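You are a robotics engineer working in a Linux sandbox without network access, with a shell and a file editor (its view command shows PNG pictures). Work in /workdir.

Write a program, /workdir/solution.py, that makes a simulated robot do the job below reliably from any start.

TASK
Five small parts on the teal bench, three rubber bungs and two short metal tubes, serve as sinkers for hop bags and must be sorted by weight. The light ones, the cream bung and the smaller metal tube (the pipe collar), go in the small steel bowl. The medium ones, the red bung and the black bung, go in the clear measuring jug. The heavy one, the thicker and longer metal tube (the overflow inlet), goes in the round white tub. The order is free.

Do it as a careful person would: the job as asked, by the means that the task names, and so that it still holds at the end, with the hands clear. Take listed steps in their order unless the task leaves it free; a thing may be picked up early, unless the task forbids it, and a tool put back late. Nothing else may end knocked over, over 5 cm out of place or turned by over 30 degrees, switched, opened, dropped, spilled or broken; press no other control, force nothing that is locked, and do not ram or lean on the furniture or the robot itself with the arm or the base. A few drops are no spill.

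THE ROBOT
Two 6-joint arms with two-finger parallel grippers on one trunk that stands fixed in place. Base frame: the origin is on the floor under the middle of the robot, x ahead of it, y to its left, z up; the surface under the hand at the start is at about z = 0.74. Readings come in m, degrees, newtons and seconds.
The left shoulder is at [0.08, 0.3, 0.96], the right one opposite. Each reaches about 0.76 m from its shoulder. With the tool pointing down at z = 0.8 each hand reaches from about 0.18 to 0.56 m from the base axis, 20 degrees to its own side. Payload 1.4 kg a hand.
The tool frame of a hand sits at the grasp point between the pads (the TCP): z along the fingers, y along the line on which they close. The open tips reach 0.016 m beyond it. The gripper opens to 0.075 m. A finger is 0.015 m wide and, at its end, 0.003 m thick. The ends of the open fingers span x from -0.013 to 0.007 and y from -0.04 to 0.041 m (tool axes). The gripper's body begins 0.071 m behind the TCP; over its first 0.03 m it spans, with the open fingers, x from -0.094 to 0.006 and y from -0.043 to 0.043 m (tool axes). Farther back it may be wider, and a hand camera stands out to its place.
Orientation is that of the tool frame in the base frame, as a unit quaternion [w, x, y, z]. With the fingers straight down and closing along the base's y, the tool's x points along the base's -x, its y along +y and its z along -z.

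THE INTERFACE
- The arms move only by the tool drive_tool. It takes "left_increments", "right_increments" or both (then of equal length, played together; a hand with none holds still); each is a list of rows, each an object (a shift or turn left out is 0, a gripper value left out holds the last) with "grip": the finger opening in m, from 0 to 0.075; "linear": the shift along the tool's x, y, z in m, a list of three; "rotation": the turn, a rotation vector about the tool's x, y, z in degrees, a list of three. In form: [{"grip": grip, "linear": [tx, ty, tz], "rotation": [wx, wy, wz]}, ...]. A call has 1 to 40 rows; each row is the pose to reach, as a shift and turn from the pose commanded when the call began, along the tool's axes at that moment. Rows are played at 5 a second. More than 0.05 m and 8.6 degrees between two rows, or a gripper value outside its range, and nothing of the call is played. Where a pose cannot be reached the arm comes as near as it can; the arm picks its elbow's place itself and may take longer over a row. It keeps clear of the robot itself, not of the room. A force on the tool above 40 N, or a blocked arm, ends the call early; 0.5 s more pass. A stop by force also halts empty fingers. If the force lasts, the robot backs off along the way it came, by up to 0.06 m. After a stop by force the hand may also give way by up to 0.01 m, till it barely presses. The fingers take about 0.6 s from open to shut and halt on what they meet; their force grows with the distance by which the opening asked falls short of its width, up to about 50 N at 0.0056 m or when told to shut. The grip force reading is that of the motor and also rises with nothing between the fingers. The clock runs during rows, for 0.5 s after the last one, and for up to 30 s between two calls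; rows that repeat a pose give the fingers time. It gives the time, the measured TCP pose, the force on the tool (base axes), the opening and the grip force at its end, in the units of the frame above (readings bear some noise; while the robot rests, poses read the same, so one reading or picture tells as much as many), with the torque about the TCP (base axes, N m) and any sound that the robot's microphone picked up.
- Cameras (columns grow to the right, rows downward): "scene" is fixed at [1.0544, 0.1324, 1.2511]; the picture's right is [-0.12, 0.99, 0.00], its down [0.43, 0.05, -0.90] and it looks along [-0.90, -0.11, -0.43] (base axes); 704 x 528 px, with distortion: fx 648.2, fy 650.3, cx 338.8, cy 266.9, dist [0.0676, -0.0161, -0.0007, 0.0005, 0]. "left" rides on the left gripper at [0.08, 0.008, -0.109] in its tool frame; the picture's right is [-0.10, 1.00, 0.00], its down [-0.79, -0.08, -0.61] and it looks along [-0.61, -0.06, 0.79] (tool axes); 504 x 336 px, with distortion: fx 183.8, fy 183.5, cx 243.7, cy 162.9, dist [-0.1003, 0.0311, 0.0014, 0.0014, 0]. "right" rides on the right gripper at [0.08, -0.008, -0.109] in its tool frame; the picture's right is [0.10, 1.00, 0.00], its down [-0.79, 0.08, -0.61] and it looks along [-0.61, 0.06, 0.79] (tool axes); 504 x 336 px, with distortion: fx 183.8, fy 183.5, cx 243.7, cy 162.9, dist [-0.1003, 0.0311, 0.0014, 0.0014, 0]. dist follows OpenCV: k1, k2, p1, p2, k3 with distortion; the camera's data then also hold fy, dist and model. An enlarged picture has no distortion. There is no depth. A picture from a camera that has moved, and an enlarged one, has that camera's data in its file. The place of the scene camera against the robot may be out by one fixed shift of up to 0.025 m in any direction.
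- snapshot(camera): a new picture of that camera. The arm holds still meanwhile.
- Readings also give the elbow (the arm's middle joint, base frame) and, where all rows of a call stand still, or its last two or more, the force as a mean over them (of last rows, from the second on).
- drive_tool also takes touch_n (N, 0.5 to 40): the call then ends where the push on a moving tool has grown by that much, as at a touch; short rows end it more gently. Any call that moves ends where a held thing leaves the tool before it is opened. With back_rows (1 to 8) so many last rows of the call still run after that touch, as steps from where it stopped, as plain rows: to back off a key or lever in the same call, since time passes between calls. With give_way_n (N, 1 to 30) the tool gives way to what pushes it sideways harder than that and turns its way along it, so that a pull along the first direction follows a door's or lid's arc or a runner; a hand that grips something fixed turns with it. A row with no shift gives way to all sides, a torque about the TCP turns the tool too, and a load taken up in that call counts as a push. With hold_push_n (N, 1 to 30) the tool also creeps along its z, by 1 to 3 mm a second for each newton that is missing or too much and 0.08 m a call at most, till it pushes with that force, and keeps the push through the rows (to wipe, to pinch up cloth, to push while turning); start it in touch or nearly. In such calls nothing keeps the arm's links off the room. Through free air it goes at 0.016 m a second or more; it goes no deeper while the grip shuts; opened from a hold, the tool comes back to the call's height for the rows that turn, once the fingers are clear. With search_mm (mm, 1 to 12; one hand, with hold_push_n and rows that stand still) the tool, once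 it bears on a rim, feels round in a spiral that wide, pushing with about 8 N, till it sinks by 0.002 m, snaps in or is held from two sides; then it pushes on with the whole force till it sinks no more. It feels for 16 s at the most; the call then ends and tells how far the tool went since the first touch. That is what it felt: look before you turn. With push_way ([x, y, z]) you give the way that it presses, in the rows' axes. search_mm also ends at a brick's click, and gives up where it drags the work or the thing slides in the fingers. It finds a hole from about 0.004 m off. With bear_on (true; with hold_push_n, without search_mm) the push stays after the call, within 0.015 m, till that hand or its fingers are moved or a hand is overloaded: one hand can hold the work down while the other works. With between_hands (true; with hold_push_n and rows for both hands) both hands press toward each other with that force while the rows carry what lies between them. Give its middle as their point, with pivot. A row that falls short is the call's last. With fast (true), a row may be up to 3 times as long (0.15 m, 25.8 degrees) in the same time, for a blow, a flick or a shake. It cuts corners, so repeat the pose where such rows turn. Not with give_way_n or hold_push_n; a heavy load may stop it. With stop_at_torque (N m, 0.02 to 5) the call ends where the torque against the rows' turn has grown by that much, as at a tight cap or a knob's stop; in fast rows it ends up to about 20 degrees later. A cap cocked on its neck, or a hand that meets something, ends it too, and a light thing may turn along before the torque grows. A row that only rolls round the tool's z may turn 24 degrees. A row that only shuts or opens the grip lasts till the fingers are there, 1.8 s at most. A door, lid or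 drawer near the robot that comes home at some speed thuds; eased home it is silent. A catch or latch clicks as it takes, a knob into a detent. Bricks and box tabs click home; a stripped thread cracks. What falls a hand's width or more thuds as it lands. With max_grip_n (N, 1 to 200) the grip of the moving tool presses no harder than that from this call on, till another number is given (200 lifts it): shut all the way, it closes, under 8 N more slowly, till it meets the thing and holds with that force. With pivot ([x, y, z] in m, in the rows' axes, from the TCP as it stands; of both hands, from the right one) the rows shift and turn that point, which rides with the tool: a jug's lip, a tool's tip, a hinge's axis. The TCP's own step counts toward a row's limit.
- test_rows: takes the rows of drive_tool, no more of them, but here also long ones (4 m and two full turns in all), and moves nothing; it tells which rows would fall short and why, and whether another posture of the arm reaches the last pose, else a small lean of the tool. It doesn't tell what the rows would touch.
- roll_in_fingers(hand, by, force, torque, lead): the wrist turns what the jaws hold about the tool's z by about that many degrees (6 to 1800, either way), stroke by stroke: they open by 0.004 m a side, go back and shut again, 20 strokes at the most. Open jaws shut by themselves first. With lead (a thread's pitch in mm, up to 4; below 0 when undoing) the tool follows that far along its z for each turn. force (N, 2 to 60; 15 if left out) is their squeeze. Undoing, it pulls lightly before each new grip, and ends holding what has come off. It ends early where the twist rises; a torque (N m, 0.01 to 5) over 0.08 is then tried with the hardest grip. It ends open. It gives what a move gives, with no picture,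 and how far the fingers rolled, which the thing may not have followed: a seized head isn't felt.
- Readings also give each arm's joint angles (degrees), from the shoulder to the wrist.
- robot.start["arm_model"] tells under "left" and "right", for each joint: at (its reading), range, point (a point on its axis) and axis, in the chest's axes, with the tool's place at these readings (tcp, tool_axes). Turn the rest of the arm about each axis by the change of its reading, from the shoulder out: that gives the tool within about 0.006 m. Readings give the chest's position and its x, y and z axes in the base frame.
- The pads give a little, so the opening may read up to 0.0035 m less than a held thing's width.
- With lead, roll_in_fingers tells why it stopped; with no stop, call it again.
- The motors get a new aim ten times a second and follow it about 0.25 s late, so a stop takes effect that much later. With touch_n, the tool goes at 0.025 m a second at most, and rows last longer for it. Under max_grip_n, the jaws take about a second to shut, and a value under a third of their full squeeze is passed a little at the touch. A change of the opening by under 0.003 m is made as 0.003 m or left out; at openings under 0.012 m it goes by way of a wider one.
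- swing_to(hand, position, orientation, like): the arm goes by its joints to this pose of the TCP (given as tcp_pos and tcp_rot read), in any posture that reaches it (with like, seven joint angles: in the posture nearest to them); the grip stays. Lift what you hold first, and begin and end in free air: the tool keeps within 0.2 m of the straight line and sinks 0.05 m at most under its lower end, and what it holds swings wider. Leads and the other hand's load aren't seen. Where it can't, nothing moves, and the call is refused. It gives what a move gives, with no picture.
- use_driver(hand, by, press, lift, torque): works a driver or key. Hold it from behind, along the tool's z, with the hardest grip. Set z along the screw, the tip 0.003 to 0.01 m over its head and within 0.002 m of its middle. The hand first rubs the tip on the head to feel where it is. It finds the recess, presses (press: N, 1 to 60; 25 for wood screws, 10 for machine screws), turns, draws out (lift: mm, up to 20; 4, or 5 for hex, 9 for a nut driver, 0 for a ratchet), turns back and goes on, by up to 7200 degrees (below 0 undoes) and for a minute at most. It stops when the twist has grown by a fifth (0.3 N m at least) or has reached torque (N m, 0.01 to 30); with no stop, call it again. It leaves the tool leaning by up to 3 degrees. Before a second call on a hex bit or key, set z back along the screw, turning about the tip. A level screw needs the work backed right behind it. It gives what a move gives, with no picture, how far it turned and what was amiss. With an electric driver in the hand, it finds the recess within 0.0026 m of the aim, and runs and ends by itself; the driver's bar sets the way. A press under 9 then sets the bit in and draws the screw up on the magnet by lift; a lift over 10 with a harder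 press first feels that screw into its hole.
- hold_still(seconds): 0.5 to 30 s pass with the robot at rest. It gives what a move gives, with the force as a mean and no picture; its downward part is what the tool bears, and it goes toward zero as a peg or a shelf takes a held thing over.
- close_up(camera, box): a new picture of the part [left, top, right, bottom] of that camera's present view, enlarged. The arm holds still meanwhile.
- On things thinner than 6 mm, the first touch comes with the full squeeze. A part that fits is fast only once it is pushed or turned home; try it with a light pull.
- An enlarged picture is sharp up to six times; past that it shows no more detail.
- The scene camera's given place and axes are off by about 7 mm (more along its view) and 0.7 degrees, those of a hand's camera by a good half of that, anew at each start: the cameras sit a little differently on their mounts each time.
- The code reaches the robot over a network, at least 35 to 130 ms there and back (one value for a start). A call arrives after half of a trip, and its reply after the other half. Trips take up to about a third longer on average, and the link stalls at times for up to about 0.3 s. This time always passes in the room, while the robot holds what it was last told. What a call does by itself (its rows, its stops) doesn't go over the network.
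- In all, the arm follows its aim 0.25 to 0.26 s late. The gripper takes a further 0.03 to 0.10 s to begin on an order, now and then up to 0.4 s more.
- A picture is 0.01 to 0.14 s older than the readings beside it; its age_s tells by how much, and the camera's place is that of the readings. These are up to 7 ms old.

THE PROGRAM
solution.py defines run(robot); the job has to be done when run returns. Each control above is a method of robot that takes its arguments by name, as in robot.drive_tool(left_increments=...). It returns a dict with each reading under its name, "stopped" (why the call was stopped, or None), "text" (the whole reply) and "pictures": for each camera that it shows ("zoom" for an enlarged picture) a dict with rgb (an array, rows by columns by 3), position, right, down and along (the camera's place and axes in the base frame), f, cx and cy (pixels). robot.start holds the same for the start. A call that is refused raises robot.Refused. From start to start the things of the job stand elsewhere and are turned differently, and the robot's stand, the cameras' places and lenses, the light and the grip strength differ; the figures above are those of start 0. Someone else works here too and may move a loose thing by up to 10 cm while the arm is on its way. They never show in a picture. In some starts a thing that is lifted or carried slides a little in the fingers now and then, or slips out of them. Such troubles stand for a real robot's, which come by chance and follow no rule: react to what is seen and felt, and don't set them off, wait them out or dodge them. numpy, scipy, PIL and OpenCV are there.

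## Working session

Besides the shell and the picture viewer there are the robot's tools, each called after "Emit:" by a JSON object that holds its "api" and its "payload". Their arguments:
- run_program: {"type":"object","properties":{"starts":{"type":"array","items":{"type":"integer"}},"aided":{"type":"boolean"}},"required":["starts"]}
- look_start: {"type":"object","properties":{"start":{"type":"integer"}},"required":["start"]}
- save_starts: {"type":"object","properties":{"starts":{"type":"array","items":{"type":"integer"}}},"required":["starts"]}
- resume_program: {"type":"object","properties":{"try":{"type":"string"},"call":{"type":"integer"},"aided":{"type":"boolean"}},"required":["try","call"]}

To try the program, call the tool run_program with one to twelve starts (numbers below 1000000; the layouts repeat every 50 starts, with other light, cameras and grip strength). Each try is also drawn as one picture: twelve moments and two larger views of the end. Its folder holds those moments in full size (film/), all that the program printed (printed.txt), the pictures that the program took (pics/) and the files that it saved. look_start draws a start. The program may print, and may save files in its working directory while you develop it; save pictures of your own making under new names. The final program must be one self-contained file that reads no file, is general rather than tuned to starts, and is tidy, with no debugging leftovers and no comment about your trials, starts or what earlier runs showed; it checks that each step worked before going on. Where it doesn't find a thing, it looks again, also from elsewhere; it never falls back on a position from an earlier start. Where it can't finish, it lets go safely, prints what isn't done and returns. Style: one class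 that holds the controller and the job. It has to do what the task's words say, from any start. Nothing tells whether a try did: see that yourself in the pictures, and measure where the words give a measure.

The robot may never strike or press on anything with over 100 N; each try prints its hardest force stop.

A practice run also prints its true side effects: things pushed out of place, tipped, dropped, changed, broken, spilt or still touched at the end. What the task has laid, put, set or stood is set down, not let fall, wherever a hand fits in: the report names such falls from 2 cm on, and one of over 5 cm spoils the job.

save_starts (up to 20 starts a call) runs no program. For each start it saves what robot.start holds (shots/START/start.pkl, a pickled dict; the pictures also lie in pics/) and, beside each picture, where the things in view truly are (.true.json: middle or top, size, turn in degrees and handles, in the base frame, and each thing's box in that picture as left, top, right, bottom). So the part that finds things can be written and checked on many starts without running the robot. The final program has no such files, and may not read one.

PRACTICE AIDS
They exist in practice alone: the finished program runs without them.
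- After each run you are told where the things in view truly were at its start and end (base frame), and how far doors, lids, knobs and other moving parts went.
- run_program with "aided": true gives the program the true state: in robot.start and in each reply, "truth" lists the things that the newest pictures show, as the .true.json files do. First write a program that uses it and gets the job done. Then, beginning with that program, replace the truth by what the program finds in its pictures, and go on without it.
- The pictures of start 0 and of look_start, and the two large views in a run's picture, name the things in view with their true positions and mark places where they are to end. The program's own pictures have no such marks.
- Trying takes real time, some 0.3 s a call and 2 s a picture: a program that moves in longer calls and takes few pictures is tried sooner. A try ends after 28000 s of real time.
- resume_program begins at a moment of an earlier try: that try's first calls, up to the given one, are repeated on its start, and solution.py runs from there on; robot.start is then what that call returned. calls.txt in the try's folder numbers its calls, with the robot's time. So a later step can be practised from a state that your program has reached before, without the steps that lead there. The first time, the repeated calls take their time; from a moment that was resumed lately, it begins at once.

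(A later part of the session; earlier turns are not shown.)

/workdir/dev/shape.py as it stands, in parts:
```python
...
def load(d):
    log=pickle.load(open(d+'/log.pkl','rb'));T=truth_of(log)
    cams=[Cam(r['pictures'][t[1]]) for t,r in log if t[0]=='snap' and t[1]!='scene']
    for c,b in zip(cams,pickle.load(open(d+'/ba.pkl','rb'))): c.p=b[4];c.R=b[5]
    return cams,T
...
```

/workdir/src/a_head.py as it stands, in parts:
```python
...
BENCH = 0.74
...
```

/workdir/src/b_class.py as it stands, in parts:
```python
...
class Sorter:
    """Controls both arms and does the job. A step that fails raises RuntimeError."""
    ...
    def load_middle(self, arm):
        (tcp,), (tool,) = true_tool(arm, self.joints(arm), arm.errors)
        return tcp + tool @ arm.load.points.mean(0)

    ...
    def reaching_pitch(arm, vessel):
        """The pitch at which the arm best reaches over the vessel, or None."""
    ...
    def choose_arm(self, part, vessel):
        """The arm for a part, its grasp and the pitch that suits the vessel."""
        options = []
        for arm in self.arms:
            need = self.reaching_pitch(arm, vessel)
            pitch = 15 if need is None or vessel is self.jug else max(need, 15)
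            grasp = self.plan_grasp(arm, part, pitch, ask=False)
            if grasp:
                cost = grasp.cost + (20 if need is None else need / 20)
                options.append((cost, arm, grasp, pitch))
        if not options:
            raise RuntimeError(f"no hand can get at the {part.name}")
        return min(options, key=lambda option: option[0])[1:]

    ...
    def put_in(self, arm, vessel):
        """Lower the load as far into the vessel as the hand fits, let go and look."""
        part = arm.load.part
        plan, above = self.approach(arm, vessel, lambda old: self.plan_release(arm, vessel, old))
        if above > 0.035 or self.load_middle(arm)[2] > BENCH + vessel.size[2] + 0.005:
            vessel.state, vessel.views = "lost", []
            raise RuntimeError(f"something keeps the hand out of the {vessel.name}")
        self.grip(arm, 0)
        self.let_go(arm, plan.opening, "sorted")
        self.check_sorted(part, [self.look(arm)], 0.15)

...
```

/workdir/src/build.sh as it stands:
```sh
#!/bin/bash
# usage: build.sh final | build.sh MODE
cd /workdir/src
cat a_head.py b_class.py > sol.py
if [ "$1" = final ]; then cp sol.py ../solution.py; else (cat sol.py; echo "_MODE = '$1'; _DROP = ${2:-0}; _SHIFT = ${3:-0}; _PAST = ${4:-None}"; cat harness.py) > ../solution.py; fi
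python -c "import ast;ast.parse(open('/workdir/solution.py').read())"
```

View /tmp/v0.png

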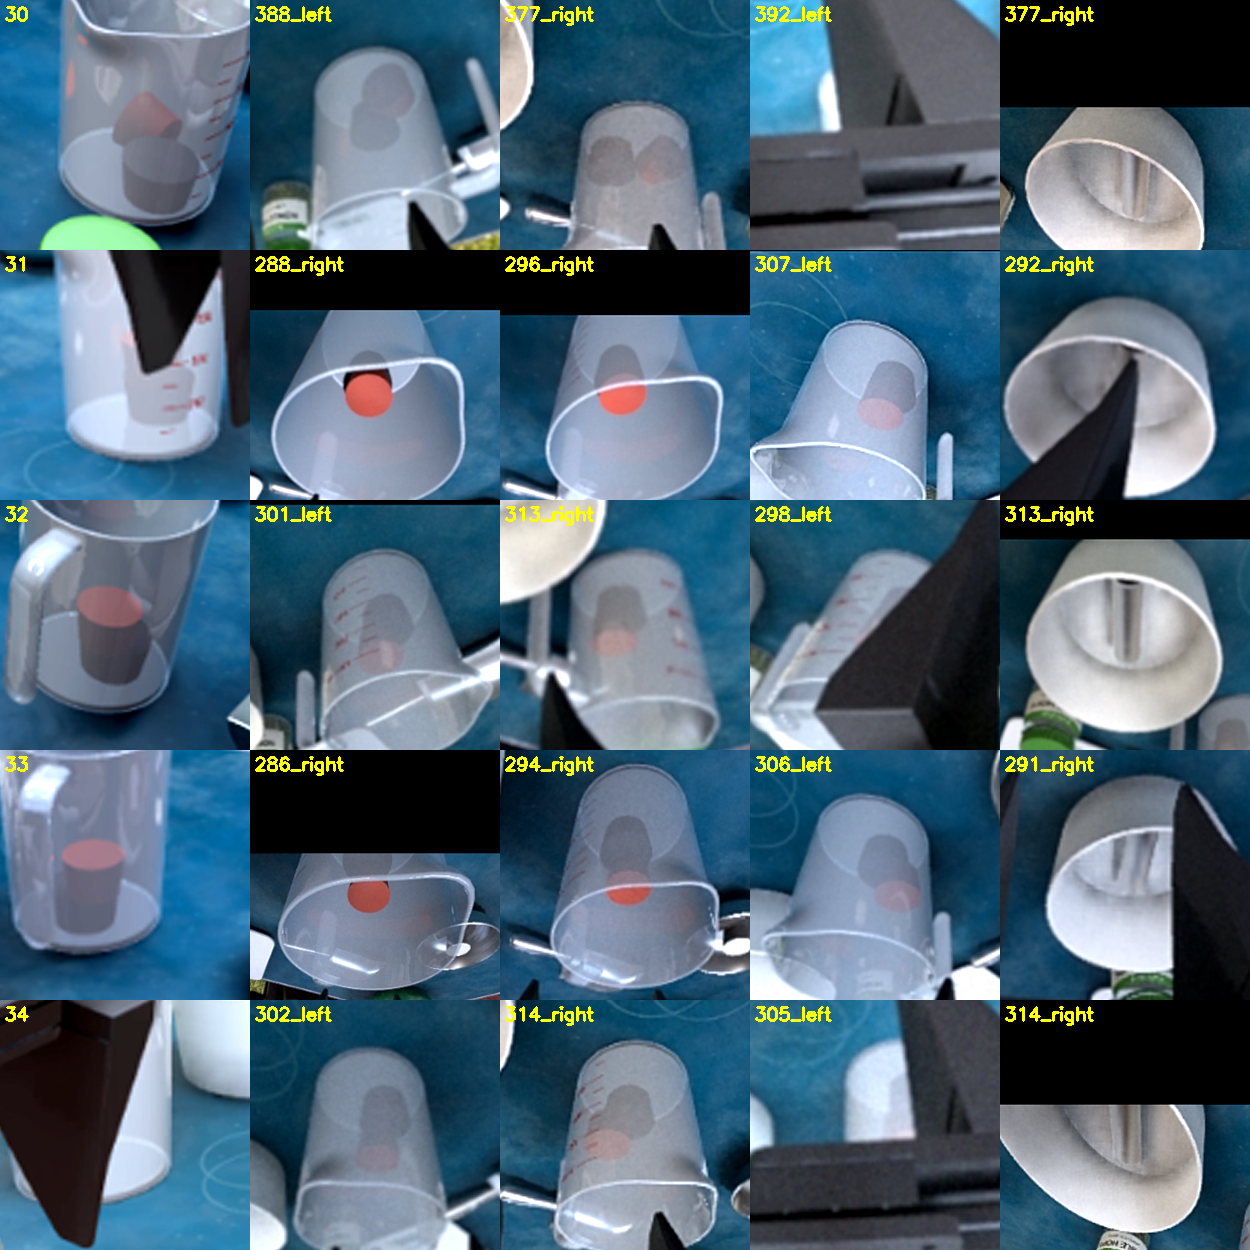

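View /tmp/v1.png

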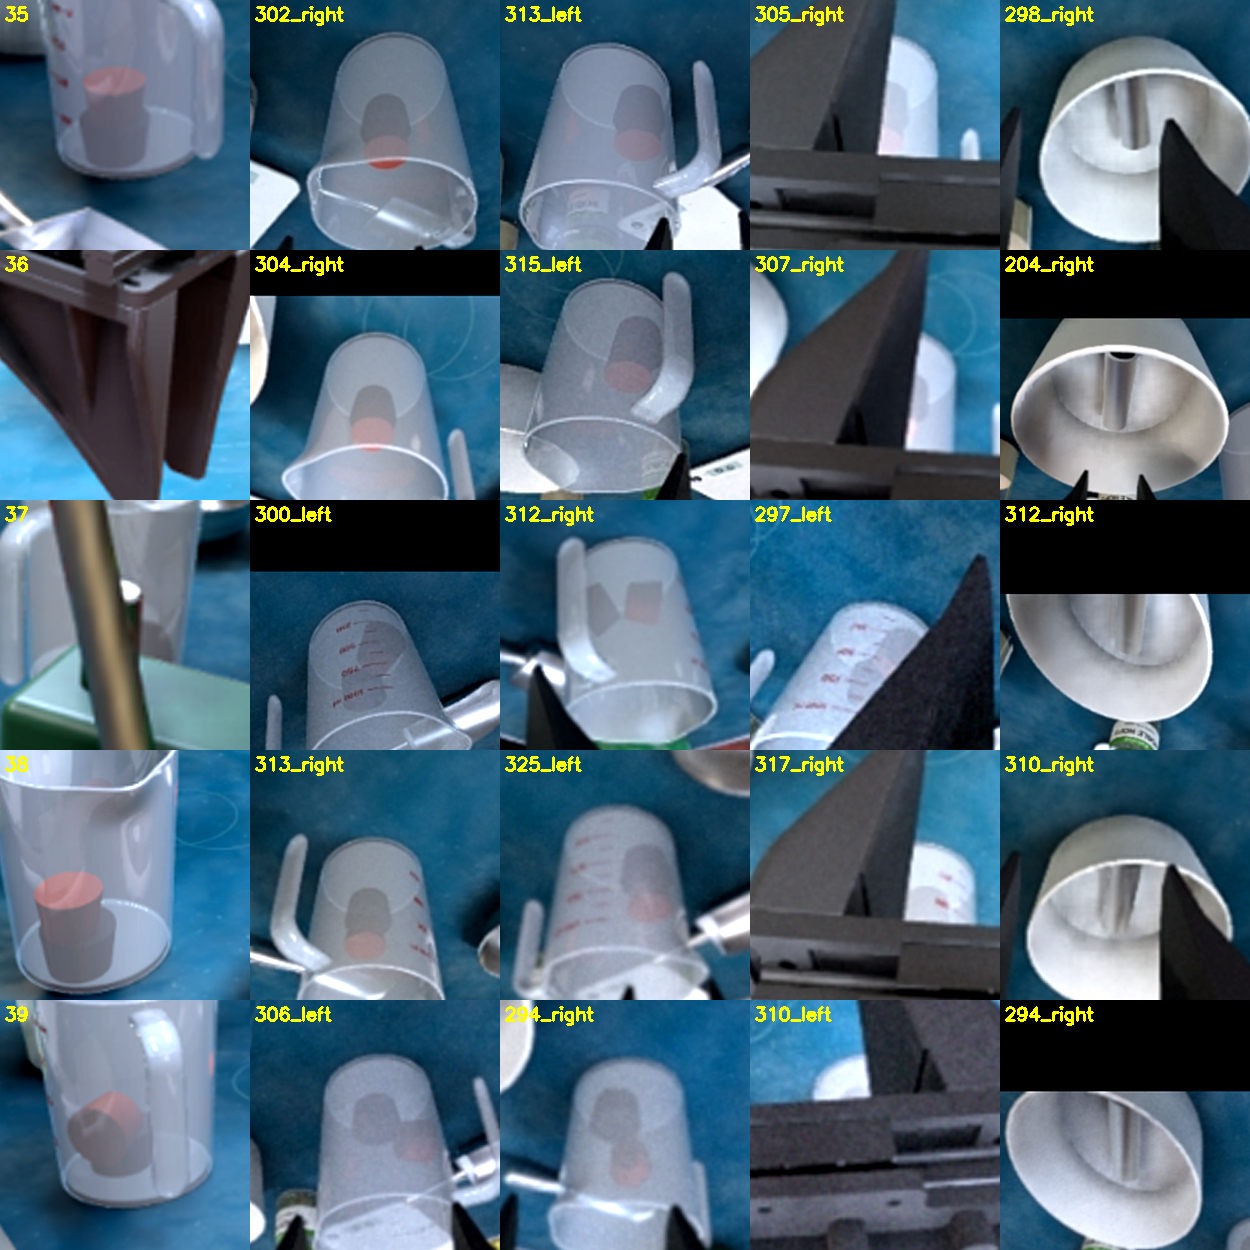

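```bash
cd /workdir; python - <<'E'
import json,glob,numpy as np,cv2
fs=sorted(glob.glob('runs/028_start30/pics/*_[lr]*.json'))
for f in fs[40:]:
    c=json.load(open(f)); print(f.split('/')[-1][:-5],np.round(c['position'],3),np.round(c['along'],2),end=' | ')
E
echo; grep -h -B2 -A1 "truth measuring jug" runs/025_start2{00,13,20}/trace.txt | cut -c1-150 | head -40
```

```text
216_right [ 0.337 -0.028  0.839] [ 0.55  0.71 -0.44] | 221_right [ 0.332 -0.033  0.864] [ 0.53  0.7  -0.48] | 222_left [0.194 0.433 1.058] [ 0.74 -0.1  -0.67] | 226_right [ 0.494 -0.02   0.97 ] [0.8  0.59 0.15] | 227_left [0.194 0.433 1.059] [ 0.74 -0.1  -0.67] | 236_right [ 0.497 -0.019  0.902] [0.8  0.58 0.15] | 237_left [0.194 0.433 1.059] [ 0.74 -0.1  -0.67] | 240_right [ 0.496 -0.021  0.94 ] [0.81 0.58 0.11] | 246_right [ 0.273 -0.029  0.886] [ 0.49  0.77 -0.41] | 253_right [ 0.268 -0.031  0.841] [ 0.46  0.77 -0.44] | 257_right [ 0.266 -0.035  0.89 ] [ 0.46  0.76 -0.46] | 262_right [ 0.273 -0.311  1.052] [ 0.67  0.12 -0.73] | 265_right [ 0.377 -0.284  1.037] [ 0.93 -0.12 -0.33] | 268_right [ 0.368 -0.165  1.028] [ 0.78  0.55 -0.29] | 275_left [0.267 0.122 1.029] [ 0.49 -0.56 -0.67] | 279_left [0.273 0.116 0.922] [ 0.48 -0.56 -0.68] | 290_left [0.271 0.12  0.858] [ 0.48 -0.56 -0.68] | 294_left [0.269 0.122 0.894] [ 0.47 -0.55 -0.7 ] | 295_right [ 0.195 -0.448  1.05 ] [ 0.77  0.16 -0.62] | 299_left [0.521 0.128 0.958] [ 0.84 -0.54  0.05] | 300_right [ 0.195 -0.448  1.05 ] [ 0.77  0.16 -0.62] | 313_left [0.524 0.128 0.877] [ 0.84 -0.53  0.04] | 314_right [ 0.195 -0.448  1.05 ] [ 0.77  0.16 -0.62] | 319_left [0.524 0.128 0.926] [ 0.84 -0.53  0.03] | 327_right [ 0.394 -0.064  0.991] [ 0.76  0.58 -0.29] | 332_right [ 0.391 -0.061  0.894] [ 0.76  0.58 -0.28] | 341_right [ 0.391 -0.058  0.822] [ 0.77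  0.57 -0.3 ] | 345_right [ 0.387 -0.063  0.879] [ 0.76  0.57 -0.32] | 346_left [0.196 0.433 1.053] [ 0.74 -0.12 -0.67] | 350_right [ 0.503 -0.014  0.971] [0.8  0.58 0.16] | 351_left [0.196 0.433 1.053] [ 0.74 -0.12 -0.67] | 363_right [ 0.505 -0.014  0.898] [0.8  0.58 0.14] | 364_left [0.196 0.433 1.053] [ 0.74 -0.12 -0.67] | 369_right [ 0.502 -0.015  0.929] [0.8  0.58 0.11] | 373_right [ 0.278 -0.313  1.053] [ 0.68  0.12 -0.73] | 377_right [ 0.364 -0.167  1.03 ] [ 0.78  0.56 -0.29] | 380_right [ 0.201 -0.089  1.062] [ 0.52  0.36 -0.78] | 385_left [0.278 0.305 1.062] [ 0.61 -0.05 -0.79] | 388_left [0.365 0.168 1.025] [ 0.78 -0.48 -0.39] | 392_left [0.209 0.091 1.07 ] [ 0.49 -0.24 -0.84] | 
[220 t= 247.0] plan_release [  0.615   0.095   0.873 -15.     50.   ] hover 0.950 open 0.057 cost 87.4 (0.4s)
[221 t= 249.8] grip 0.000 -> 0.0425 29.7N (0.0s)
[222 t= 251.2]       truth measuring jug [0.599, 0.115, 0.812] -> [0.601, 0.114, 0.812] 91.0 0
[222 t= 251.2]       truth black bung [0.62, 0.093, 0.865] -> [0.612, 0.092, 0.758] 112.0 0
--
[264 t= 292.2] grip 0.000 -> 0.0367 25.8N (0.0s)
[265 t= 293.6]       truth red bung [0.611, 0.096, 0.865] -> [0.606, 0.1, 0.786] 52.0 0
[265 t= 293.6]       truth measuring jug [0.601, 0.114, 0.812] -> [0.603, 0.113, 0.812] 91.0 0
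[265 t= 293.6] grip 0.051 -> 0.0507 0.1N (0.0s)
```

View /workdir/runs/028_start30/film.png

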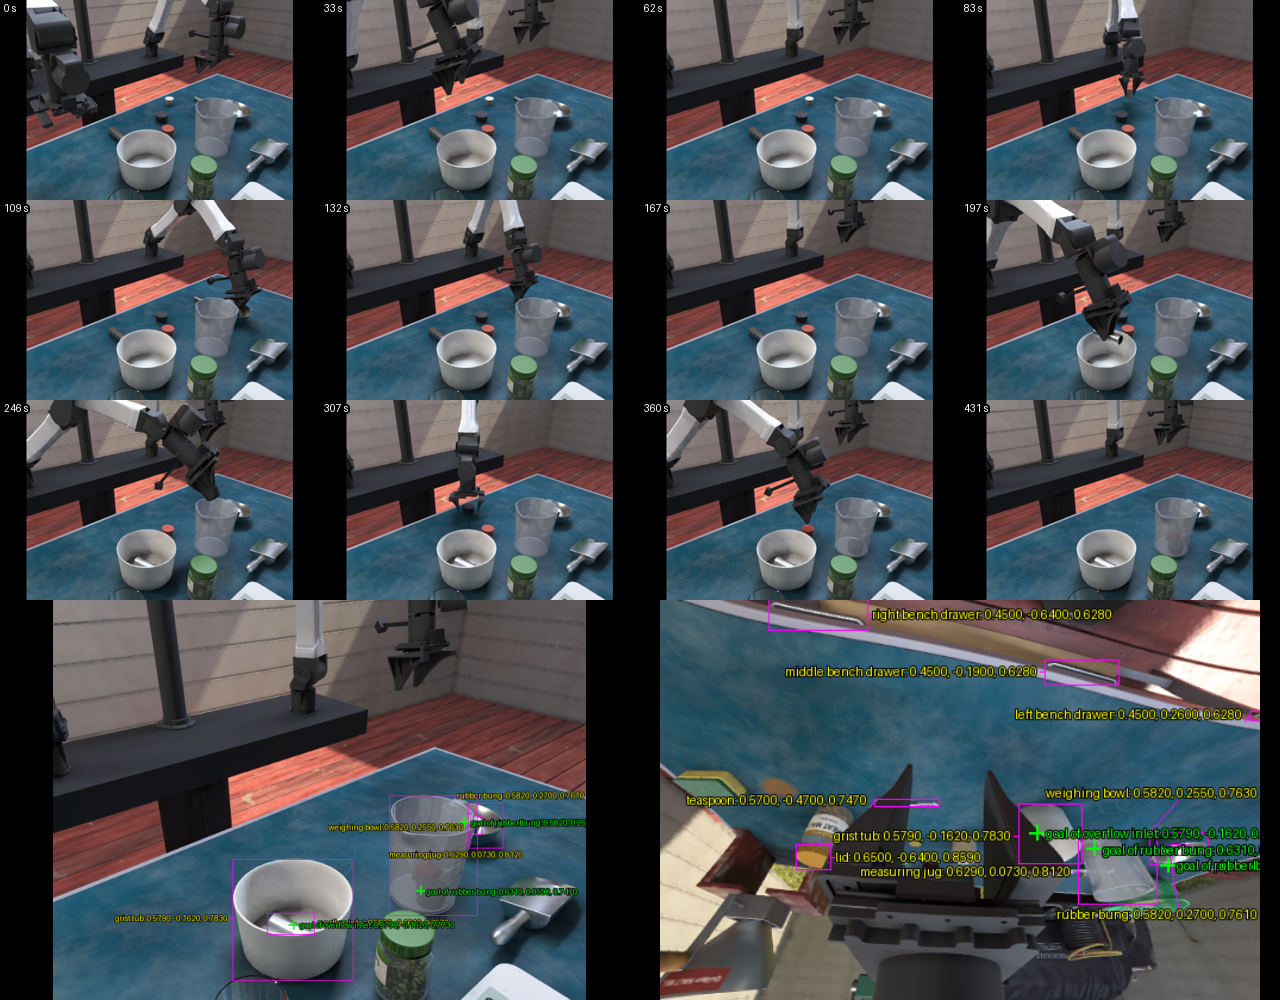

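```bash
cd /workdir; cp solution.py dev/final_028.py; src/build.sh work 0 0
```

```text
(no output)
```

Emit:
{"api": "run_program", "payload": {"starts": [30,80], "aided": true}}

```text
start 30: the program ran to its end; ended at 333 s after 281 calls; force stops 0; side effects: none; picture: runs/029_start30/film.png
truly, at the start (base frame, m): pipe collar middle [0.41, 0.27, 0.749], turned -90.0 degrees; weighing bowl middle [0.582, 0.255, 0.763], turned 157.0 degrees; rubber bung middle [0.343, 0.156, 0.754], turned 149.0 degrees; rubber bung middle [0.496, -0.001, 0.754], turned -9.0 degrees; measuring jug middle [0.63, 0.074, 0.812], turned 95.0 degrees; rubber bung middle [0.415, 0.045, 0.754], turned 22.0 degrees; overflow inlet middle [0.4, -0.14, 0.753], turned -90.0 degrees; grist tub middle [0.579, -0.162, 0.783], turned 106.0 degrees; teaspoon middle [0.57, -0.47, 0.747], turned -85.0 degrees; yeast glass middle [0.695, -0.31, 0.79], turned -90.0 degrees; lid middle [0.725, -0.11, 0.829], turned -83.0 degrees; hop jar middle [0.725, -0.11, 0.786], turned -83.0 degrees; crown cap middle [0.74, -0.5, 0.743], turned -90.0 degrees; lid middle [0.65, -0.64, 0.859], turned -102.0 degrees; grain scoop middle [0.765, 0.13, 0.761], turned -87.0 degrees; malt jar middle [0.65, -0.64, 0.801], turned -102.0 degrees
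truly, at the end (base frame, m): pipe collar middle [0.581, 0.237, 0.756], turned -89.0 degrees; weighing bowl middle [0.582, 0.255, 0.763], turned 156.0 degrees; rubber bung middle [0.583, 0.271, 0.761], turned 179.0 degrees; measuring jug middle [0.632, 0.075, 0.812], turned 96.0 degrees; overflow inlet middle [0.581, -0.162, 0.757], turned -74.0 degrees; grist tub middle [0.579, -0.162, 0.783], turned 106.0 degrees; teaspoon middle [0.57, -0.47, 0.747], turned -85.0 degrees; left bench drawer middle [0.45, 0.26, 0.628], slid to 0.0 (shut 0.0, open 0.34); right bench drawer middle [0.45, -0.64, 0.628], slid to 0.0 (shut 0.0, open 0.34); middle bench drawer middle [0.45, -0.19, 0.628], slid to 0.0 (shut 0.0, open 0.34); lid middle [0.65, -0.64, 0.859], turned -102.0 degrees
truly, parts that move: middle bench drawer slides from 0 (shut) to 340 (open) mm: 0 at the start, 0 to 0 on the way, 0 at the end; left bench drawer slides from 0 (shut) to 340 (open) mm: 0 at the start, 0 to 0 on the way, 0 at the end; right bench drawer slides from 0 (shut) to 340 (open) mm: 0 at the start, 0 to 0 on the way, 0 at the end; kitchen scale tare button slides from 0 (shut) to 2 (open) mm: -0 at the start, -0 to -0 on the way, -0 at the end
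calls 282 clock 332.7 cpu 63

start 80: the program ran to its end; ended at 350 s after 291 calls; force stops 0; side effects: none; picture: runs/029_start80/film.png
truly, at the start (base frame, m): pipe collar middle [0.41, 0.27, 0.749], turned -90.0 degrees; weighing bowl middle [0.582, 0.255, 0.763], turned 157.0 degrees; rubber bung middle [0.343, 0.156, 0.754], turned 149.0 degrees; rubber bung middle [0.496, -0.001, 0.754], turned -9.0 degrees; measuring jug middle [0.63, 0.074, 0.812], turned 95.0 degrees; rubber bung middle [0.415, 0.045, 0.754], turned 22.0 degrees; overflow inlet middle [0.4, -0.14, 0.753], turned -90.0 degrees; grist tub middle [0.579, -0.162, 0.783], turned 106.0 degrees; teaspoon middle [0.57, -0.47, 0.747], turned -85.0 degrees; yeast glass middle [0.695, -0.31, 0.79], turned -90.0 degrees; lid middle [0.725, -0.11, 0.829], turned -83.0 degrees; hop jar middle [0.725, -0.11, 0.786], turned -83.0 degrees; crown cap middle [0.74, -0.5, 0.743], turned -90.0 degrees; lid middle [0.65, -0.64, 0.859], turned -102.0 degrees; grain scoop middle [0.765, 0.13, 0.761], turned -87.0 degrees; malt jar middle [0.65, -0.64, 0.801], turned -102.0 degrees
truly, at the end (base frame, m): pipe collar middle [0.576, 0.237, 0.756], turned -101.0 degrees; weighing bowl middle [0.582, 0.255, 0.763], turned 157.0 degrees; rubber bung middle [0.582, 0.27, 0.761], turned 158.0 degrees; measuring jug middle [0.632, 0.076, 0.812], turned 96.0 degrees; overflow inlet middle [0.58, -0.162, 0.757], turned -75.0 degrees; grist tub middle [0.579, -0.162, 0.783], turned 106.0 degrees; teaspoon middle [0.57, -0.47, 0.747], turned -85.0 degrees; left bench drawer middle [0.45, 0.26, 0.628], slid to 0.0 (shut 0.0, open 0.34); right bench drawer middle [0.45, -0.64,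 0.628], slid to 0.0 (shut 0.0, open 0.34); middle bench drawer middle [0.45, -0.19, 0.628], slid to 0.0 (shut 0.0, open 0.34); lid middle [0.65, -0.64, 0.859], turned -102.0 degrees
truly, parts that move: middle bench drawer slides from 0 (shut) to 340 (open) mm: 0 at the start, 0 to 0 on the way, 0 at the end; left bench drawer slides from 0 (shut) to 340 (open) mm: 0 at the start, 0 to 0 on the way, 0 at the end; right bench drawer slides from 0 (shut) to 340 (open) mm: 0 at the start, 0 to 0 on the way, 0 at the end; kitchen scale tare button slides from 0 (shut) to 2 (open) mm: -0 at the start, -0 to -0 on the way, -0 at the end
calls 292 clock 349.5 cpu 65
```

```bash
cd /workdir; for s in 30 80; do echo == $s; sed -n '/=== black/,$p' runs/029_start$s/trace.txt | grep -E "===|plan_release|descend|in hand|truth" | cut -c1-150; done; echo; echo "release heights at jug (plan z, pitch), all aided runs:"; for d in runs/02[569]_*; do sed -n '/=== black/,$p' $d/trace.txt | grep -B1 -E "grip 0.000" | grep plan_release | sed -E 's/.*\[ *[-0-9.]+ +[-0-9.]+ +([0-9.]+) +([-0-9.]+) +([-0-9.]+) *\].*/\1@\3/' | tr '\n' ' '; done; python - <<'E'
import json,numpy as np
for f in ['226_right','236_right','240_right','350_right','363_right']:
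    c=json.load(open(f'/workdir/runs/028_start30/pics/{f}.json')); print(f,c['position'],c['along'])
E
sed -n 195,225p runs/028_start30/calls.txt | tr '\n' ';'
```

```text
== 30
[170 t= 206.3] choose_arm === black bung [0.416 0.045 0.   ] upright right pitch 15 (0.5s)
[185 t= 222.0] descend off [0.3 0.9 0.8 0.2 0.2] F [0.3, 0.2, 1.4] elbow 82.6 (0.0s)
[189 t= 226.7]       in hand black bung [ 1. -1.  1.] w 0.0418 [0.41, 0.039, 0.779] 2
[192 t= 226.7] plan_release [ 0.612  0.047  0.894 30.    55.   ] hover 0.949 open 0.055 cost 90.2 (0.5s)
[194 t= 233.0]       in hand black bung [3. 3. 0.] w 0.0418 [0.611, 0.053, 0.957] 35
[197 t= 233.0] plan_release [ 0.612  0.047  0.894 30.    55.   ] hover 0.949 open 0.055 cost 90.2 (0.5s)
[201 t= 238.9]       in hand black bung [ 3. -0.  1.] w 0.0418 [0.616, 0.048, 0.911] 34
[203 t= 240.9] descend off [ 0.4  0.2  1.  -0.  -0. ] F [-1.5, -0.8, 1.4] elbow 67.1 (0.1s)
[206 t= 240.9] plan_release [ 0.612  0.047  0.894 30.    55.   ] hover 0.949 open 0.055 cost 90.2 (0.5s)
[208 t= 245.4]       truth black bung [0.616, 0.048, 0.887] -> [0.65, 0.069, 0.766] -34.0 82
[211 t= 248.3] choose_arm === red bung [ 0.497 -0.001  0.   ] upright right pitch 15 (0.6s)
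[228 t= 265.2] descend off [ 1.2  0.2  0.6 -0.1 -0.2] F [-1.4, -1.5, 0.7] elbow 85.7 (0.0s)
[232 t= 270.2]       in hand red bung [1. 2. 0.] w 0.0365 [0.489, -0.005, 0.806] 2
[235 t= 270.2] plan_release [ 0.616  0.049  0.891 30.    55.   ] hover 0.951 open 0.051 cost 89.6 (0.5s)
[240 t= 275.8] plan_release [ 0.616  0.049  0.891 30.    55.   ] hover 0.951 open 0.051 cost 89.7 (0.5s)
[245 t= 282.7]       in hand red bung [ 3. -1.  1.] w 0.0365 [0.615, 0.047, 0.895] 24
[251 t= 288.8] descend off [-0.3  0.8 -0.7 -0.  -0.1] F [-5.6, -4.2, -0.9] elbow 65.6 (0.1s)
[254 t= 288.8] plan_release [ 0.616  0.049  0.891 30.    55.   ] hover 0.951 open 0.051 cost 89.7 (0.5s)
[256 t= 293.3]       truth red bung [0.616, 0.049, 0.879] -> [0.626, 0.055, 0.765] 5.0 31
[256 t= 293.3]       truth black bung [0.65, 0.069, 0.766] -> [0.656, 0.076, 0.769] -72.0 96
== 80
[177 t= 216.6] choose_arm === black bung [0.415 0.045 0.   ] upright right pitch 15 (0.6s)
[192 t= 232.9] descend off [ 0.2 -0.5  1.1  0.2  0. ] F [-0.5, 0.8, 1.4] elbow 82.8 (0.0s)
[196 t= 238.1]       in hand black bung [1. 0. 1.] w 0.0422 [0.41, 0.04, 0.778] 2
[199 t= 238.1] plan_release [ 0.611  0.046  0.894 30.    55.   ] hover 0.949 open 0.055 cost 90.1 (0.5s)
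[204 t= 244.5] plan_release [ 0.611  0.046  0.894 30.    55.   ] hover 0.949 open 0.055 cost 90.2 (0.5s)
[211 t= 253.6] descend off [-0.5  0.3 -0.3  0.   0. ] F [-2.3, -0.7, 0.6] elbow 68.3 (0.1s)
[213 t= 253.6] plan_release [ 0.611  0.046  0.894 30.    55.   ] hover 0.949 open 0.055 cost 90.2 (0.5s)
[215 t= 257.3]       truth black bung [0.615, 0.049, 0.886] -> [0.655, 0.062, 0.766] 47.0 82
[220 t= 261.8] choose_arm === red bung [ 0.496 -0.001  0.   ] upright right pitch 15 (0.6s)
[242 t= 284.8] descend off [ 0.7  0.7 -0.5  0.1  0.1] F [0.5, 1.5, -1.0] elbow 86.3 (0.1s)
[246 t= 289.8]       in hand red bung [ 0. -1.  1.] w 0.0365 [0.493, -0.003, 0.814] 1
[249 t= 289.8] plan_release [ 0.616  0.049  0.891 30.    55.   ] hover 0.950 open 0.051 cost 89.8 (0.5s)
[251 t= 295.3]       in hand red bung [1. 2. 1.] w 0.0365 [0.613, 0.052, 0.957] 25
[254 t= 295.3] plan_release [ 0.616  0.049  0.891 30.    55.   ] hover 0.950 open 0.051 cost 89.8 (0.5s)
[261 t= 304.5] descend off [ 0.6  0.2  0.6 -0.1  0.2] F [-2.1, -1.1, 2.1] elbow 65.8 (0.1s)
[264 t= 304.5] plan_release [ 0.616  0.049  0.891 30.    55.   ] hover 0.950 open 0.051 cost 89.8 (0.5s)
[266 t= 309.0]       truth red bung [0.617, 0.05, 0.882] -> [0.625, 0.059, 0.765] -5.0 40
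[266 t= 309.0]       truth black bung [0.655, 0.062, 0.766] -> [0.66, 0.067, 0.769] 150.0 97

release heights at jug (plan z, pitch), all aided runs:
0.865@35. 0.863@30. 0.868@40. 0.864@40. 0.863@30. 0.86@25. 0.868@40. 0.864@40. 0.873@50. 0.87@45. 0.865@35. 0.861@35. 0.865@35. 0.861@35. 0.877@55. 0.877@55. 0.877@55. 0.877@50. 0.877@50. 0.88@55. 0.877@50. 0.877@55. 0.87@45. 0.87@45. 0.868@40. 0.864@40. 0.87@45. 0.87@50. 0.873@50. 0.877@50. 0.877@50. 0.882@55. 0.894@55. 0.891@55. 0.894@55. 0.891@55. 226_right [0.4943, -0.0196, 0.9699] [0.7957, 0.5872, 0.149]
236_right [0.4969, -0.0192, 0.9025] [0.8018, 0.5792, 0.1471]
240_right [0.4959, -0.0207, 0.9398] [0.8052, 0.5818, 0.1149]
350_right [0.5033, -0.0137, 0.971] [0.8, 0.5792, 0.1566]
363_right [0.5049, -0.0138, 0.8979] [0.8014, 0.5816, 0.1395]
195 237.3 s test_rows;196 237.5 s test_rows;197 241.5 s drive_tool;198 241.6 s snapshot;199 241.9 s snapshot;200 243.3 s test_rows;201 244.3 s drive_tool;202 245.3 s drive_tool;203 246.3 s drive_tool;204 247.3 s drive_tool;205 248.3 s drive_tool;206 249.3 s drive_tool;207 249.4 s snapshot;208 249.8 s snapshot;209 251.2 s test_rows;210 252.7 s drive_tool;211 252.8 s snapshot;212 253.3 s test_rows;213 254.6 s drive_tool;214 254.9 s test_rows;215 259.7 s drive_tool;216 259.8 s snapshot;217 260.6 s test_rows;218 261.6 s drive_tool;219 262.6 s drive_tool;220 263.6 s drive_tool;221 264.6 s drive_tool;222 265.6 s drive_tool;223 265.7 s snapshot;224 266.5 s test_rows;225 267.9 s drive_tool;
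```

```bash
cd /workdir; python - <<'E'
p='src/b_class.py'
s=open(p).read()
old='''                cost = grasp.cost + (20 if need is None else need / 20)
'''
new='''                cost = grasp.cost + (20 if need is None else need / 20 + 0.3 * max(0, need - 45))
'''
assert s.count(old)==1; s=s.replace(old,new)
old='''        if above > 0.035 or self.load_middle(arm)[2] > BENCH + vessel.size[2] + 0.005:
'''
new='''        inside = self.load_middle(arm)[2] < BENCH + vessel.size[2] + 0.005
        if above > (0.035 if inside else 0.004):
'''
assert s.count(old)==1; s=s.replace(old,new)
open(p,'w').write(s)
E
awk 'length>99' src/a_head.py src/b_class.py; src/build.sh work 0 0
export OMP_NUM_THREADS=1 OPENBLAS_NUM_THREADS=1; cat > /tmp/need.py <<'E'
import sys,pickle,numpy as np
sys.path.insert(0,'/workdir/src');import sol
log=pickle.load(open('/workdir/runs/029_start30/log.pkl','rb'))
class R: start=log[0][2]
s=sol.Sorter(R())
for xy in [(0.631,0.059),(0.62,0.0),(0.64,0.0),(0.66,0),(0.587,0.042),(0.56,0),(0.6,0.1)]:
    s.jug.place=np.r_[xy,0]; print(xy,[s.reaching_pitch(a,s.jug) for a in s.arms])
E
python /tmp/need.py
```

```text
(0.631, 0.059) [np.float64(55.0), None]
(0.62, 0.0) [np.float64(55.0), np.float64(55.0)]
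(0.64, 0.0) [np.float64(55.0), np.float64(55.0)]
(0.66, 0) [np.float64(55.0), np.float64(55.0)]
(0.587, 0.042) [np.float64(50.0), np.float64(55.0)]
(0.56, 0) [np.float64(45.0), np.float64(45.0)]
(0.6, 0.1) [np.float64(45.0), np.float64(55.0)]
```

Emit:
{"api": "run_program", "payload": {"starts": [30,89,270,323,326,82], "aided": true}}

```text
start 30: the program ran to its end; ended at 359 s after 302 calls; force stops 0; side effects: none; picture: runs/030_start30/film.png
truly, at the start (base frame, m): pipe collar middle [0.41, 0.27, 0.749], turned -90.0 degrees; weighing bowl middle [0.582, 0.255, 0.763], turned 157.0 degrees; rubber bung middle [0.343, 0.156, 0.754], turned 149.0 degrees; rubber bung middle [0.496, -0.001, 0.754], turned -9.0 degrees; measuring jug middle [0.63, 0.074, 0.812], turned 95.0 degrees; rubber bung middle [0.415, 0.045, 0.754], turned 22.0 degrees; overflow inlet middle [0.4, -0.14, 0.753], turned -90.0 degrees; grist tub middle [0.579, -0.162, 0.783], turned 106.0 degrees; teaspoon middle [0.57, -0.47, 0.747], turned -85.0 degrees; yeast glass middle [0.695, -0.31, 0.79], turned -90.0 degrees; lid middle [0.725, -0.11, 0.829], turned -83.0 degrees; hop jar middle [0.725, -0.11, 0.786], turned -83.0 degrees; crown cap middle [0.74, -0.5, 0.743], turned -90.0 degrees; lid middle [0.65, -0.64, 0.859], turned -102.0 degrees; grain scoop middle [0.765, 0.13, 0.761], turned -87.0 degrees; malt jar middle [0.65, -0.64, 0.801], turned -102.0 degrees
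truly, at the end (base frame, m): pipe collar middle [0.582, 0.237, 0.756], turned -87.0 degrees; weighing bowl middle [0.582, 0.255, 0.763], turned 156.0 degrees; rubber bung middle [0.581, 0.271, 0.761], turned 162.0 degrees; measuring jug middle [0.63, 0.073, 0.812], turned 96.0 degrees; overflow inlet middle [0.58, -0.161, 0.757], turned -75.0 degrees; grist tub middle [0.579, -0.162, 0.783], turned 106.0 degrees; teaspoon middle [0.57, -0.47, 0.747], turned -85.0 degrees; left bench drawer middle [0.45, 0.26, 0.628], slid to 0.0 (shut 0.0, open 0.34); right bench drawer middle [0.45, -0.64, 0.628], slid to 0.0 (shut 0.0, open 0.34); middle bench drawer middle [0.45, -0.19, 0.628], slid to 0.0 (shut 0.0, open 0.34); lid middle [0.65, -0.64, 0.859], turned -102.0 degrees
truly, parts that move: middle bench drawer slides from 0 (shut) to 340 (open) mm: 0 at the start, 0 to 0 on the way, 0 at the end; left bench drawer slides from 0 (shut) to 340 (open) mm: 0 at the start, 0 to 0 on the way, 0 at the end; right bench drawer slides from 0 (shut) to 340 (open) mm: 0 at the start, 0 to 0 on the way, 0 at the end; kitchen scale tare button slides from 0 (shut) to 2 (open) mm: -0 at the start, -0 to -0 on the way, -0 at the end
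calls 303 clock 358.7 cpu 70

start 89: the program ran to its end; ended at 349 s after 284 calls; force stops 0; side effects: none; picture: runs/030_start89/film.png
truly, at the start (base frame, m): pipe collar middle [0.41, 0.22, 0.749], turned -90.0 degrees; weighing bowl middle [0.546, 0.331, 0.763], turned -171.0 degrees; rubber bung middle [0.336, 0.08, 0.754], turned 73.0 degrees; rubber bung middle [0.445, -0.027, 0.754], turned -137.0 degrees; measuring jug middle [0.623, 0.041, 0.812], turned 85.0 degrees; rubber bung middle [0.498, 0.041, 0.754], turned -90.0 degrees; overflow inlet middle [0.4, -0.19, 0.753], turned -90.0 degrees; grist tub middle [0.572, -0.179, 0.783], turned -79.0 degrees; yeast glass middle [0.695, -0.36, 0.79], turned -90.0 degrees; teaspoon middle [0.57, -0.52, 0.747], turned -85.0 degrees; lid middle [0.725, -0.16, 0.829], turned -83.0 degrees; hop jar middle [0.725, -0.16, 0.786], turned -83.0 degrees; grain scoop middle [0.765, 0.08, 0.761], turned -87.0 degrees
truly, at the end (base frame, m): pipe collar middle [0.544, 0.349, 0.756], turned -92.0 degrees; weighing bowl middle [0.546, 0.331, 0.763], turned -171.0 degrees; rubber bung middle [0.547, 0.314, 0.761], turned 118.0 degrees; measuring jug middle [0.623, 0.041, 0.812], turned 85.0 degrees; overflow inlet middle [0.571, -0.182, 0.757], turned -75.0 degrees; grist tub middle [0.572, -0.179, 0.783], turned -79.0 degrees; teaspoon middle [0.57, -0.52, 0.747], turned -85.0 degrees; middle bench drawer middle [0.45, -0.24, 0.628], slid to 0.0 (shut 0.0, open 0.34); left bench drawer middle [0.45, 0.21, 0.628], slid to 0.0 (shut 0.0, open 0.34); yeast glass middle [0.695, -0.36, 0.79], turned -90.0 degrees
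truly, parts that move: middle bench drawer slides from 0 (shut) to 340 (open) mm: 0 at the start, 0 to 0 on the way, 0 at the end; left bench drawer slides from 0 (shut) to 340 (open) mm: 0 at the start, 0 to 0 on the way, 0 at the end; kitchen scale tare button slides from 0 (shut) to 2 (open) mm: -0 at the start, -0 to -0 on the way, -0 at the end
calls 285 clock 348.9 cpu 75

start 270: the program ran to its end; ended at 894 s after 567 calls; force stops 0; side effects: none; picture: runs/030_start270/film.png
truly, at the start (base frame, m): pipe collar middle [0.41, 0.22, 0.749], turned -90.0 degrees; weighing bowl middle [0.576, 0.36, 0.763], turned -15.0 degrees; rubber bung middle [0.355, 0.094, 0.754], turned 21.0 degrees; rubber bung middle [0.292, -0.06, 0.754], turned 58.0 degrees; measuring jug middle [0.579, 0.057, 0.812], turned 111.0 degrees; rubber bung middle [0.367, -0.039, 0.754], turned -127.0 degrees; overflow inlet middle [0.4, -0.19, 0.753], turned -90.0 degrees; grist tub middle [0.555, -0.228, 0.783], turned 88.0 degrees; middle bench drawer middle [0.45, -0.24, 0.628], slid to 0.0 (shut 0.0, open 0.34); left bench drawer middle [0.45, 0.21, 0.628], slid to 0.0 (shut 0.0, open 0.34); yeast glass middle [0.695, -0.36, 0.79], turned -90.0 degrees; teaspoon middle [0.57, -0.52, 0.747], turned -85.0 degrees; lid middle [0.725, -0.16, 0.829], turned -83.0 degrees; hop jar middle [0.725, -0.16, 0.786], turned -83.0 degrees; crown cap middle [0.74, -0.49, 0.743], turned -90.0 degrees; grain scoop middle [0.765, 0.08, 0.761], turned -87.0 degrees
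truly, at the end (base frame, m): pipe collar middle [0.575, 0.381, 0.756], turned -89.0 degrees; weighing bowl middle [0.576, 0.36, 0.763], turned -15.0 degrees; rubber bung middle [0.575, 0.343, 0.761], turned 51.0 degrees; measuring jug middle [0.579, 0.056, 0.812], turned 111.0 degrees; rubber bung middle [0.367, -0.039, 0.754], turned -127.0 degrees; grist tub middle [0.555, -0.228, 0.783], turned 88.0 degrees; teaspoon middle [0.57, -0.52, 0.747], turned -85.0 degrees; middle bench drawer middle [0.45, -0.24, 0.628], slid to 0.0 (shut 0.0, open 0.34); left bench drawer middle [0.45, 0.21, 0.628], slid to 0.0 (shut 0.0, open 0.34)
truly, parts that move: middle bench drawer slides from 0 (shut) to 340 (open) mm: 0 at the start, 0 to 0 on the way, 0 at the end; left bench drawer slides from 0 (shut) to 340 (open) mm: 0 at the start, 0 to 0 on the way, 0 at the end; kitchen scale tare button slides from 0 (shut) to 2 (open) mm: -0 at the start, -0 to -0 on the way, -0 at the end
Setback: the red bung is nowhere to be seen.
Setback: the red bung is nowhere to be seen.
Setback: the red bung is nowhere to be seen.
Setback: the red bung is nowhere to be seen.
Setback: the red bung is nowhere to be seen.
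Setback: the red bung is nowhere to be seen.
Setback: the red bung is nowhere to be seen.
Setback: the red bung is nowhere to be seen.
Setback: the red bung is nowhere to be seen.
Not done: the red bung is not in the measuring jug.
calls 568 clock 893.8 cpu 219

start 323: the program ran to its end; ended at 345 s after 284 calls; force stops 0; side effects: none; picture: runs/030_start323/film.png
truly, at the start (base frame, m): pipe collar middle [0.41, 0.27, 0.749], turned -90.0 degrees; weighing bowl middle [0.603, 0.305, 0.763], turned -4.0 degrees; rubber bung middle [0.322, 0.142, 0.754], turned -106.0 degrees; rubber bung middle [0.438, -0.023, 0.754], turned 49.0 degrees; measuring jug middle [0.62, 0.097, 0.812], turned 67.0 degrees; rubber bung middle [0.459, 0.111, 0.754], turned 140.0 degrees; overflow inlet middle [0.4, -0.14, 0.753], turned -90.0 degrees; grist tub middle [0.502, -0.262, 0.783], turned 8.0 degrees; teaspoon middle [0.57, -0.47, 0.747], turned -85.0 degrees; yeast glass middle [0.695, -0.31, 0.79], turned -90.0 degrees; lid middle [0.725, -0.11, 0.829], turned -83.0 degrees; hop jar middle [0.725, -0.11, 0.786], turned -83.0 degrees; crown cap middle [0.74, -0.5, 0.743], turned -90.0 degrees; lid middle [0.65, -0.64, 0.859], turned -102.0 degrees; grain scoop middle [0.765, 0.13, 0.761], turned -87.0 degrees; malt jar middle [0.65, -0.64, 0.801], turned -102.0 degrees
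truly, at the end (base frame, m): pipe collar middle [0.603, 0.322, 0.756], turned -91.0 degrees; weighing bowl middle [0.603, 0.305, 0.763], turned -4.0 degrees; rubber bung middle [0.602, 0.289, 0.761], turned -75.0 degrees; measuring jug middle [0.624, 0.097, 0.812], turned 68.0 degrees; overflow inlet middle [0.503, -0.264, 0.757], turned -90.0 degrees; grist tub middle [0.502, -0.262, 0.783], turned 8.0 degrees; teaspoon middle [0.57, -0.47, 0.747], turned -85.0 degrees; left bench drawer middle [0.45, 0.26, 0.628], slid to 0.0 (shut 0.0, open 0.34); right bench drawer middle [0.45, -0.64, 0.628], slid to 0.0 (shut 0.0, open 0.34); middle bench drawer middle [0.45, -0.19, 0.628], slid to 0.0 (shut 0.0, open 0.34); lid middle [0.65, -0.64, 0.859], turned -102.0 degrees
truly, parts that move: middle bench drawer slides from 0 (shut) to 340 (open) mm: 0 at the start, 0 to 0 on the way, 0 at the end; left bench drawer slides from 0 (shut) to 340 (open) mm: 0 at the start, 0 to 0 on the way, 0 at the end; right bench drawer slides from 0 (shut) to 340 (open) mm: 0 at the start, 0 to 0 on the way, 0 at the end; kitchen scale tare button slides from 0 (shut) to 2 (open) mm: -0 at the start, -0 to -0 on the way, -0 at the end
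calls 285 clock 344.9 cpu 68

start 326: the program ran to its end; ended at 347 s after 285 calls; force stops 0; side effects: none; picture: runs/030_start326/film.png
truly, at the start (base frame, m): pipe collar middle [0.41, 0.22, 0.749], turned -90.0 degrees; weighing bowl middle [0.638, 0.359, 0.763], turned 172.0 degrees; rubber bung middle [0.419, 0.093, 0.754], turned -104.0 degrees; rubber bung middle [0.436, -0.115, 0.754], turned -176.0 degrees; measuring jug middle [0.61, 0.033, 0.812], turned 15.0 degrees; rubber bung middle [0.402, 0.008, 0.754], turned 26.0 degrees; overflow inlet middle [0.4, -0.19, 0.753], turned -90.0 degrees; grist tub middle [0.543, -0.242, 0.783], turned -167.0 degrees; yeast glass middle [0.695, -0.36, 0.79], turned -90.0 degrees; teaspoon middle [0.57, -0.52, 0.747], turned -85.0 degrees; lid middle [0.725, -0.16, 0.829], turned -83.0 degrees; hop jar middle [0.725, -0.16, 0.786], turned -83.0 degrees; grain scoop middle [0.765, 0.08, 0.761], turned -87.0 degrees
truly, at the end (base frame, m): pipe collar middle [0.639, 0.379, 0.756], turned -90.0 degrees; weighing bowl middle [0.638, 0.359, 0.763], turned 172.0 degrees; rubber bung middle [0.64, 0.344, 0.761], turned -74.0 degrees; measuring jug middle [0.613, 0.031, 0.812], turned 15.0 degrees; grist tub middle [0.543, -0.242, 0.783], turned -167.0 degrees; teaspoon middle [0.57, -0.52, 0.747], turned -85.0 degrees; middle bench drawer middle [0.45, -0.24, 0.628], slid to 0.0 (shut 0.0, open 0.34); left bench drawer middle [0.45, 0.21, 0.628], slid to 0.0 (shut 0.0, open 0.34)
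truly, parts that move: middle bench drawer slides from 0 (shut) to 340 (open) mm: 0 at the start, 0 to 0 on the way, 0 at the end; left bench drawer slides from 0 (shut) to 340 (open) mm: 0 at the start, 0 to 0 on the way, 0 at the end; kitchen scale tare button slides from 0 (shut) to 2 (open) mm: -0 at the start, -0 to -0 on the way, -0 at the end
calls 286 clock 346.6 cpu 70

start 82: the program ran to its end; ended at 327 s after 278 calls; force stops 0; side effects: none; picture: runs/030_start82/film.png
truly, at the start (base frame, m): pipe collar middle [0.36, 0.27, 0.749], turned -90.0 degrees; weighing bowl middle [0.464, 0.387, 0.763], turned 139.0 degrees; rubber bung middle [0.432, 0.152, 0.754], turned -100.0 degrees; rubber bung middle [0.262, -0.066, 0.754], turned 43.0 degrees; measuring jug middle [0.574, 0.097, 0.812], turned -81.0 degrees; rubber bung middle [0.274, 0.117, 0.754], turned -4.0 degrees; overflow inlet middle [0.35, -0.14, 0.753], turned -90.0 degrees; grist tub middle [0.531, -0.092, 0.783], turned 92.0 degrees; teaspoon middle [0.52, -0.47, 0.747], turned -85.0 degrees; yeast glass middle [0.645, -0.31, 0.79], turned -90.0 degrees; lid middle [0.675, -0.11, 0.829], turned -83.0 degrees; hop jar middle [0.675, -0.11, 0.786], turned -83.0 degrees; crown cap middle [0.69, -0.5, 0.743], turned -90.0 degrees; grain scoop middle [0.715, 0.13, 0.761], turned -87.0 degrees; lid middle [0.6, -0.64, 0.859], turned -102.0 degrees; malt jar middle [0.6, -0.64, 0.801], turned -102.0 degrees
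truly, at the end (base frame, m): pipe collar middle [0.459, 0.403, 0.756], turned -78.0 degrees; weighing bowl middle [0.464, 0.387, 0.763], turned 139.0 degrees; rubber bung middle [0.466, 0.371, 0.761], turned -70.0 degrees; measuring jug middle [0.579, 0.095, 0.812], turned -82.0 degrees; overflow inlet middle [0.532, -0.093, 0.757], turned -60.0 degrees; grist tub middle [0.531, -0.092, 0.783], turned 92.0 degrees; teaspoon middle [0.52, -0.47, 0.747], turned -85.0 degrees; lid middle [0.6, -0.64, 0.859], turned -102.0 degrees; yeast glass middle [0.645, -0.31, 0.79], turned -90.0 degrees; malt jar middle [0.6, -0.64, 0.801], turned -102.0 degrees
truly, parts that move: kitchen scale tare button slides from 0 (shut) to 2 (open) mm: -0 at the start, -0 to -0 on the way, -0 at the end
calls 279 clock 326.9 cpu 64
```

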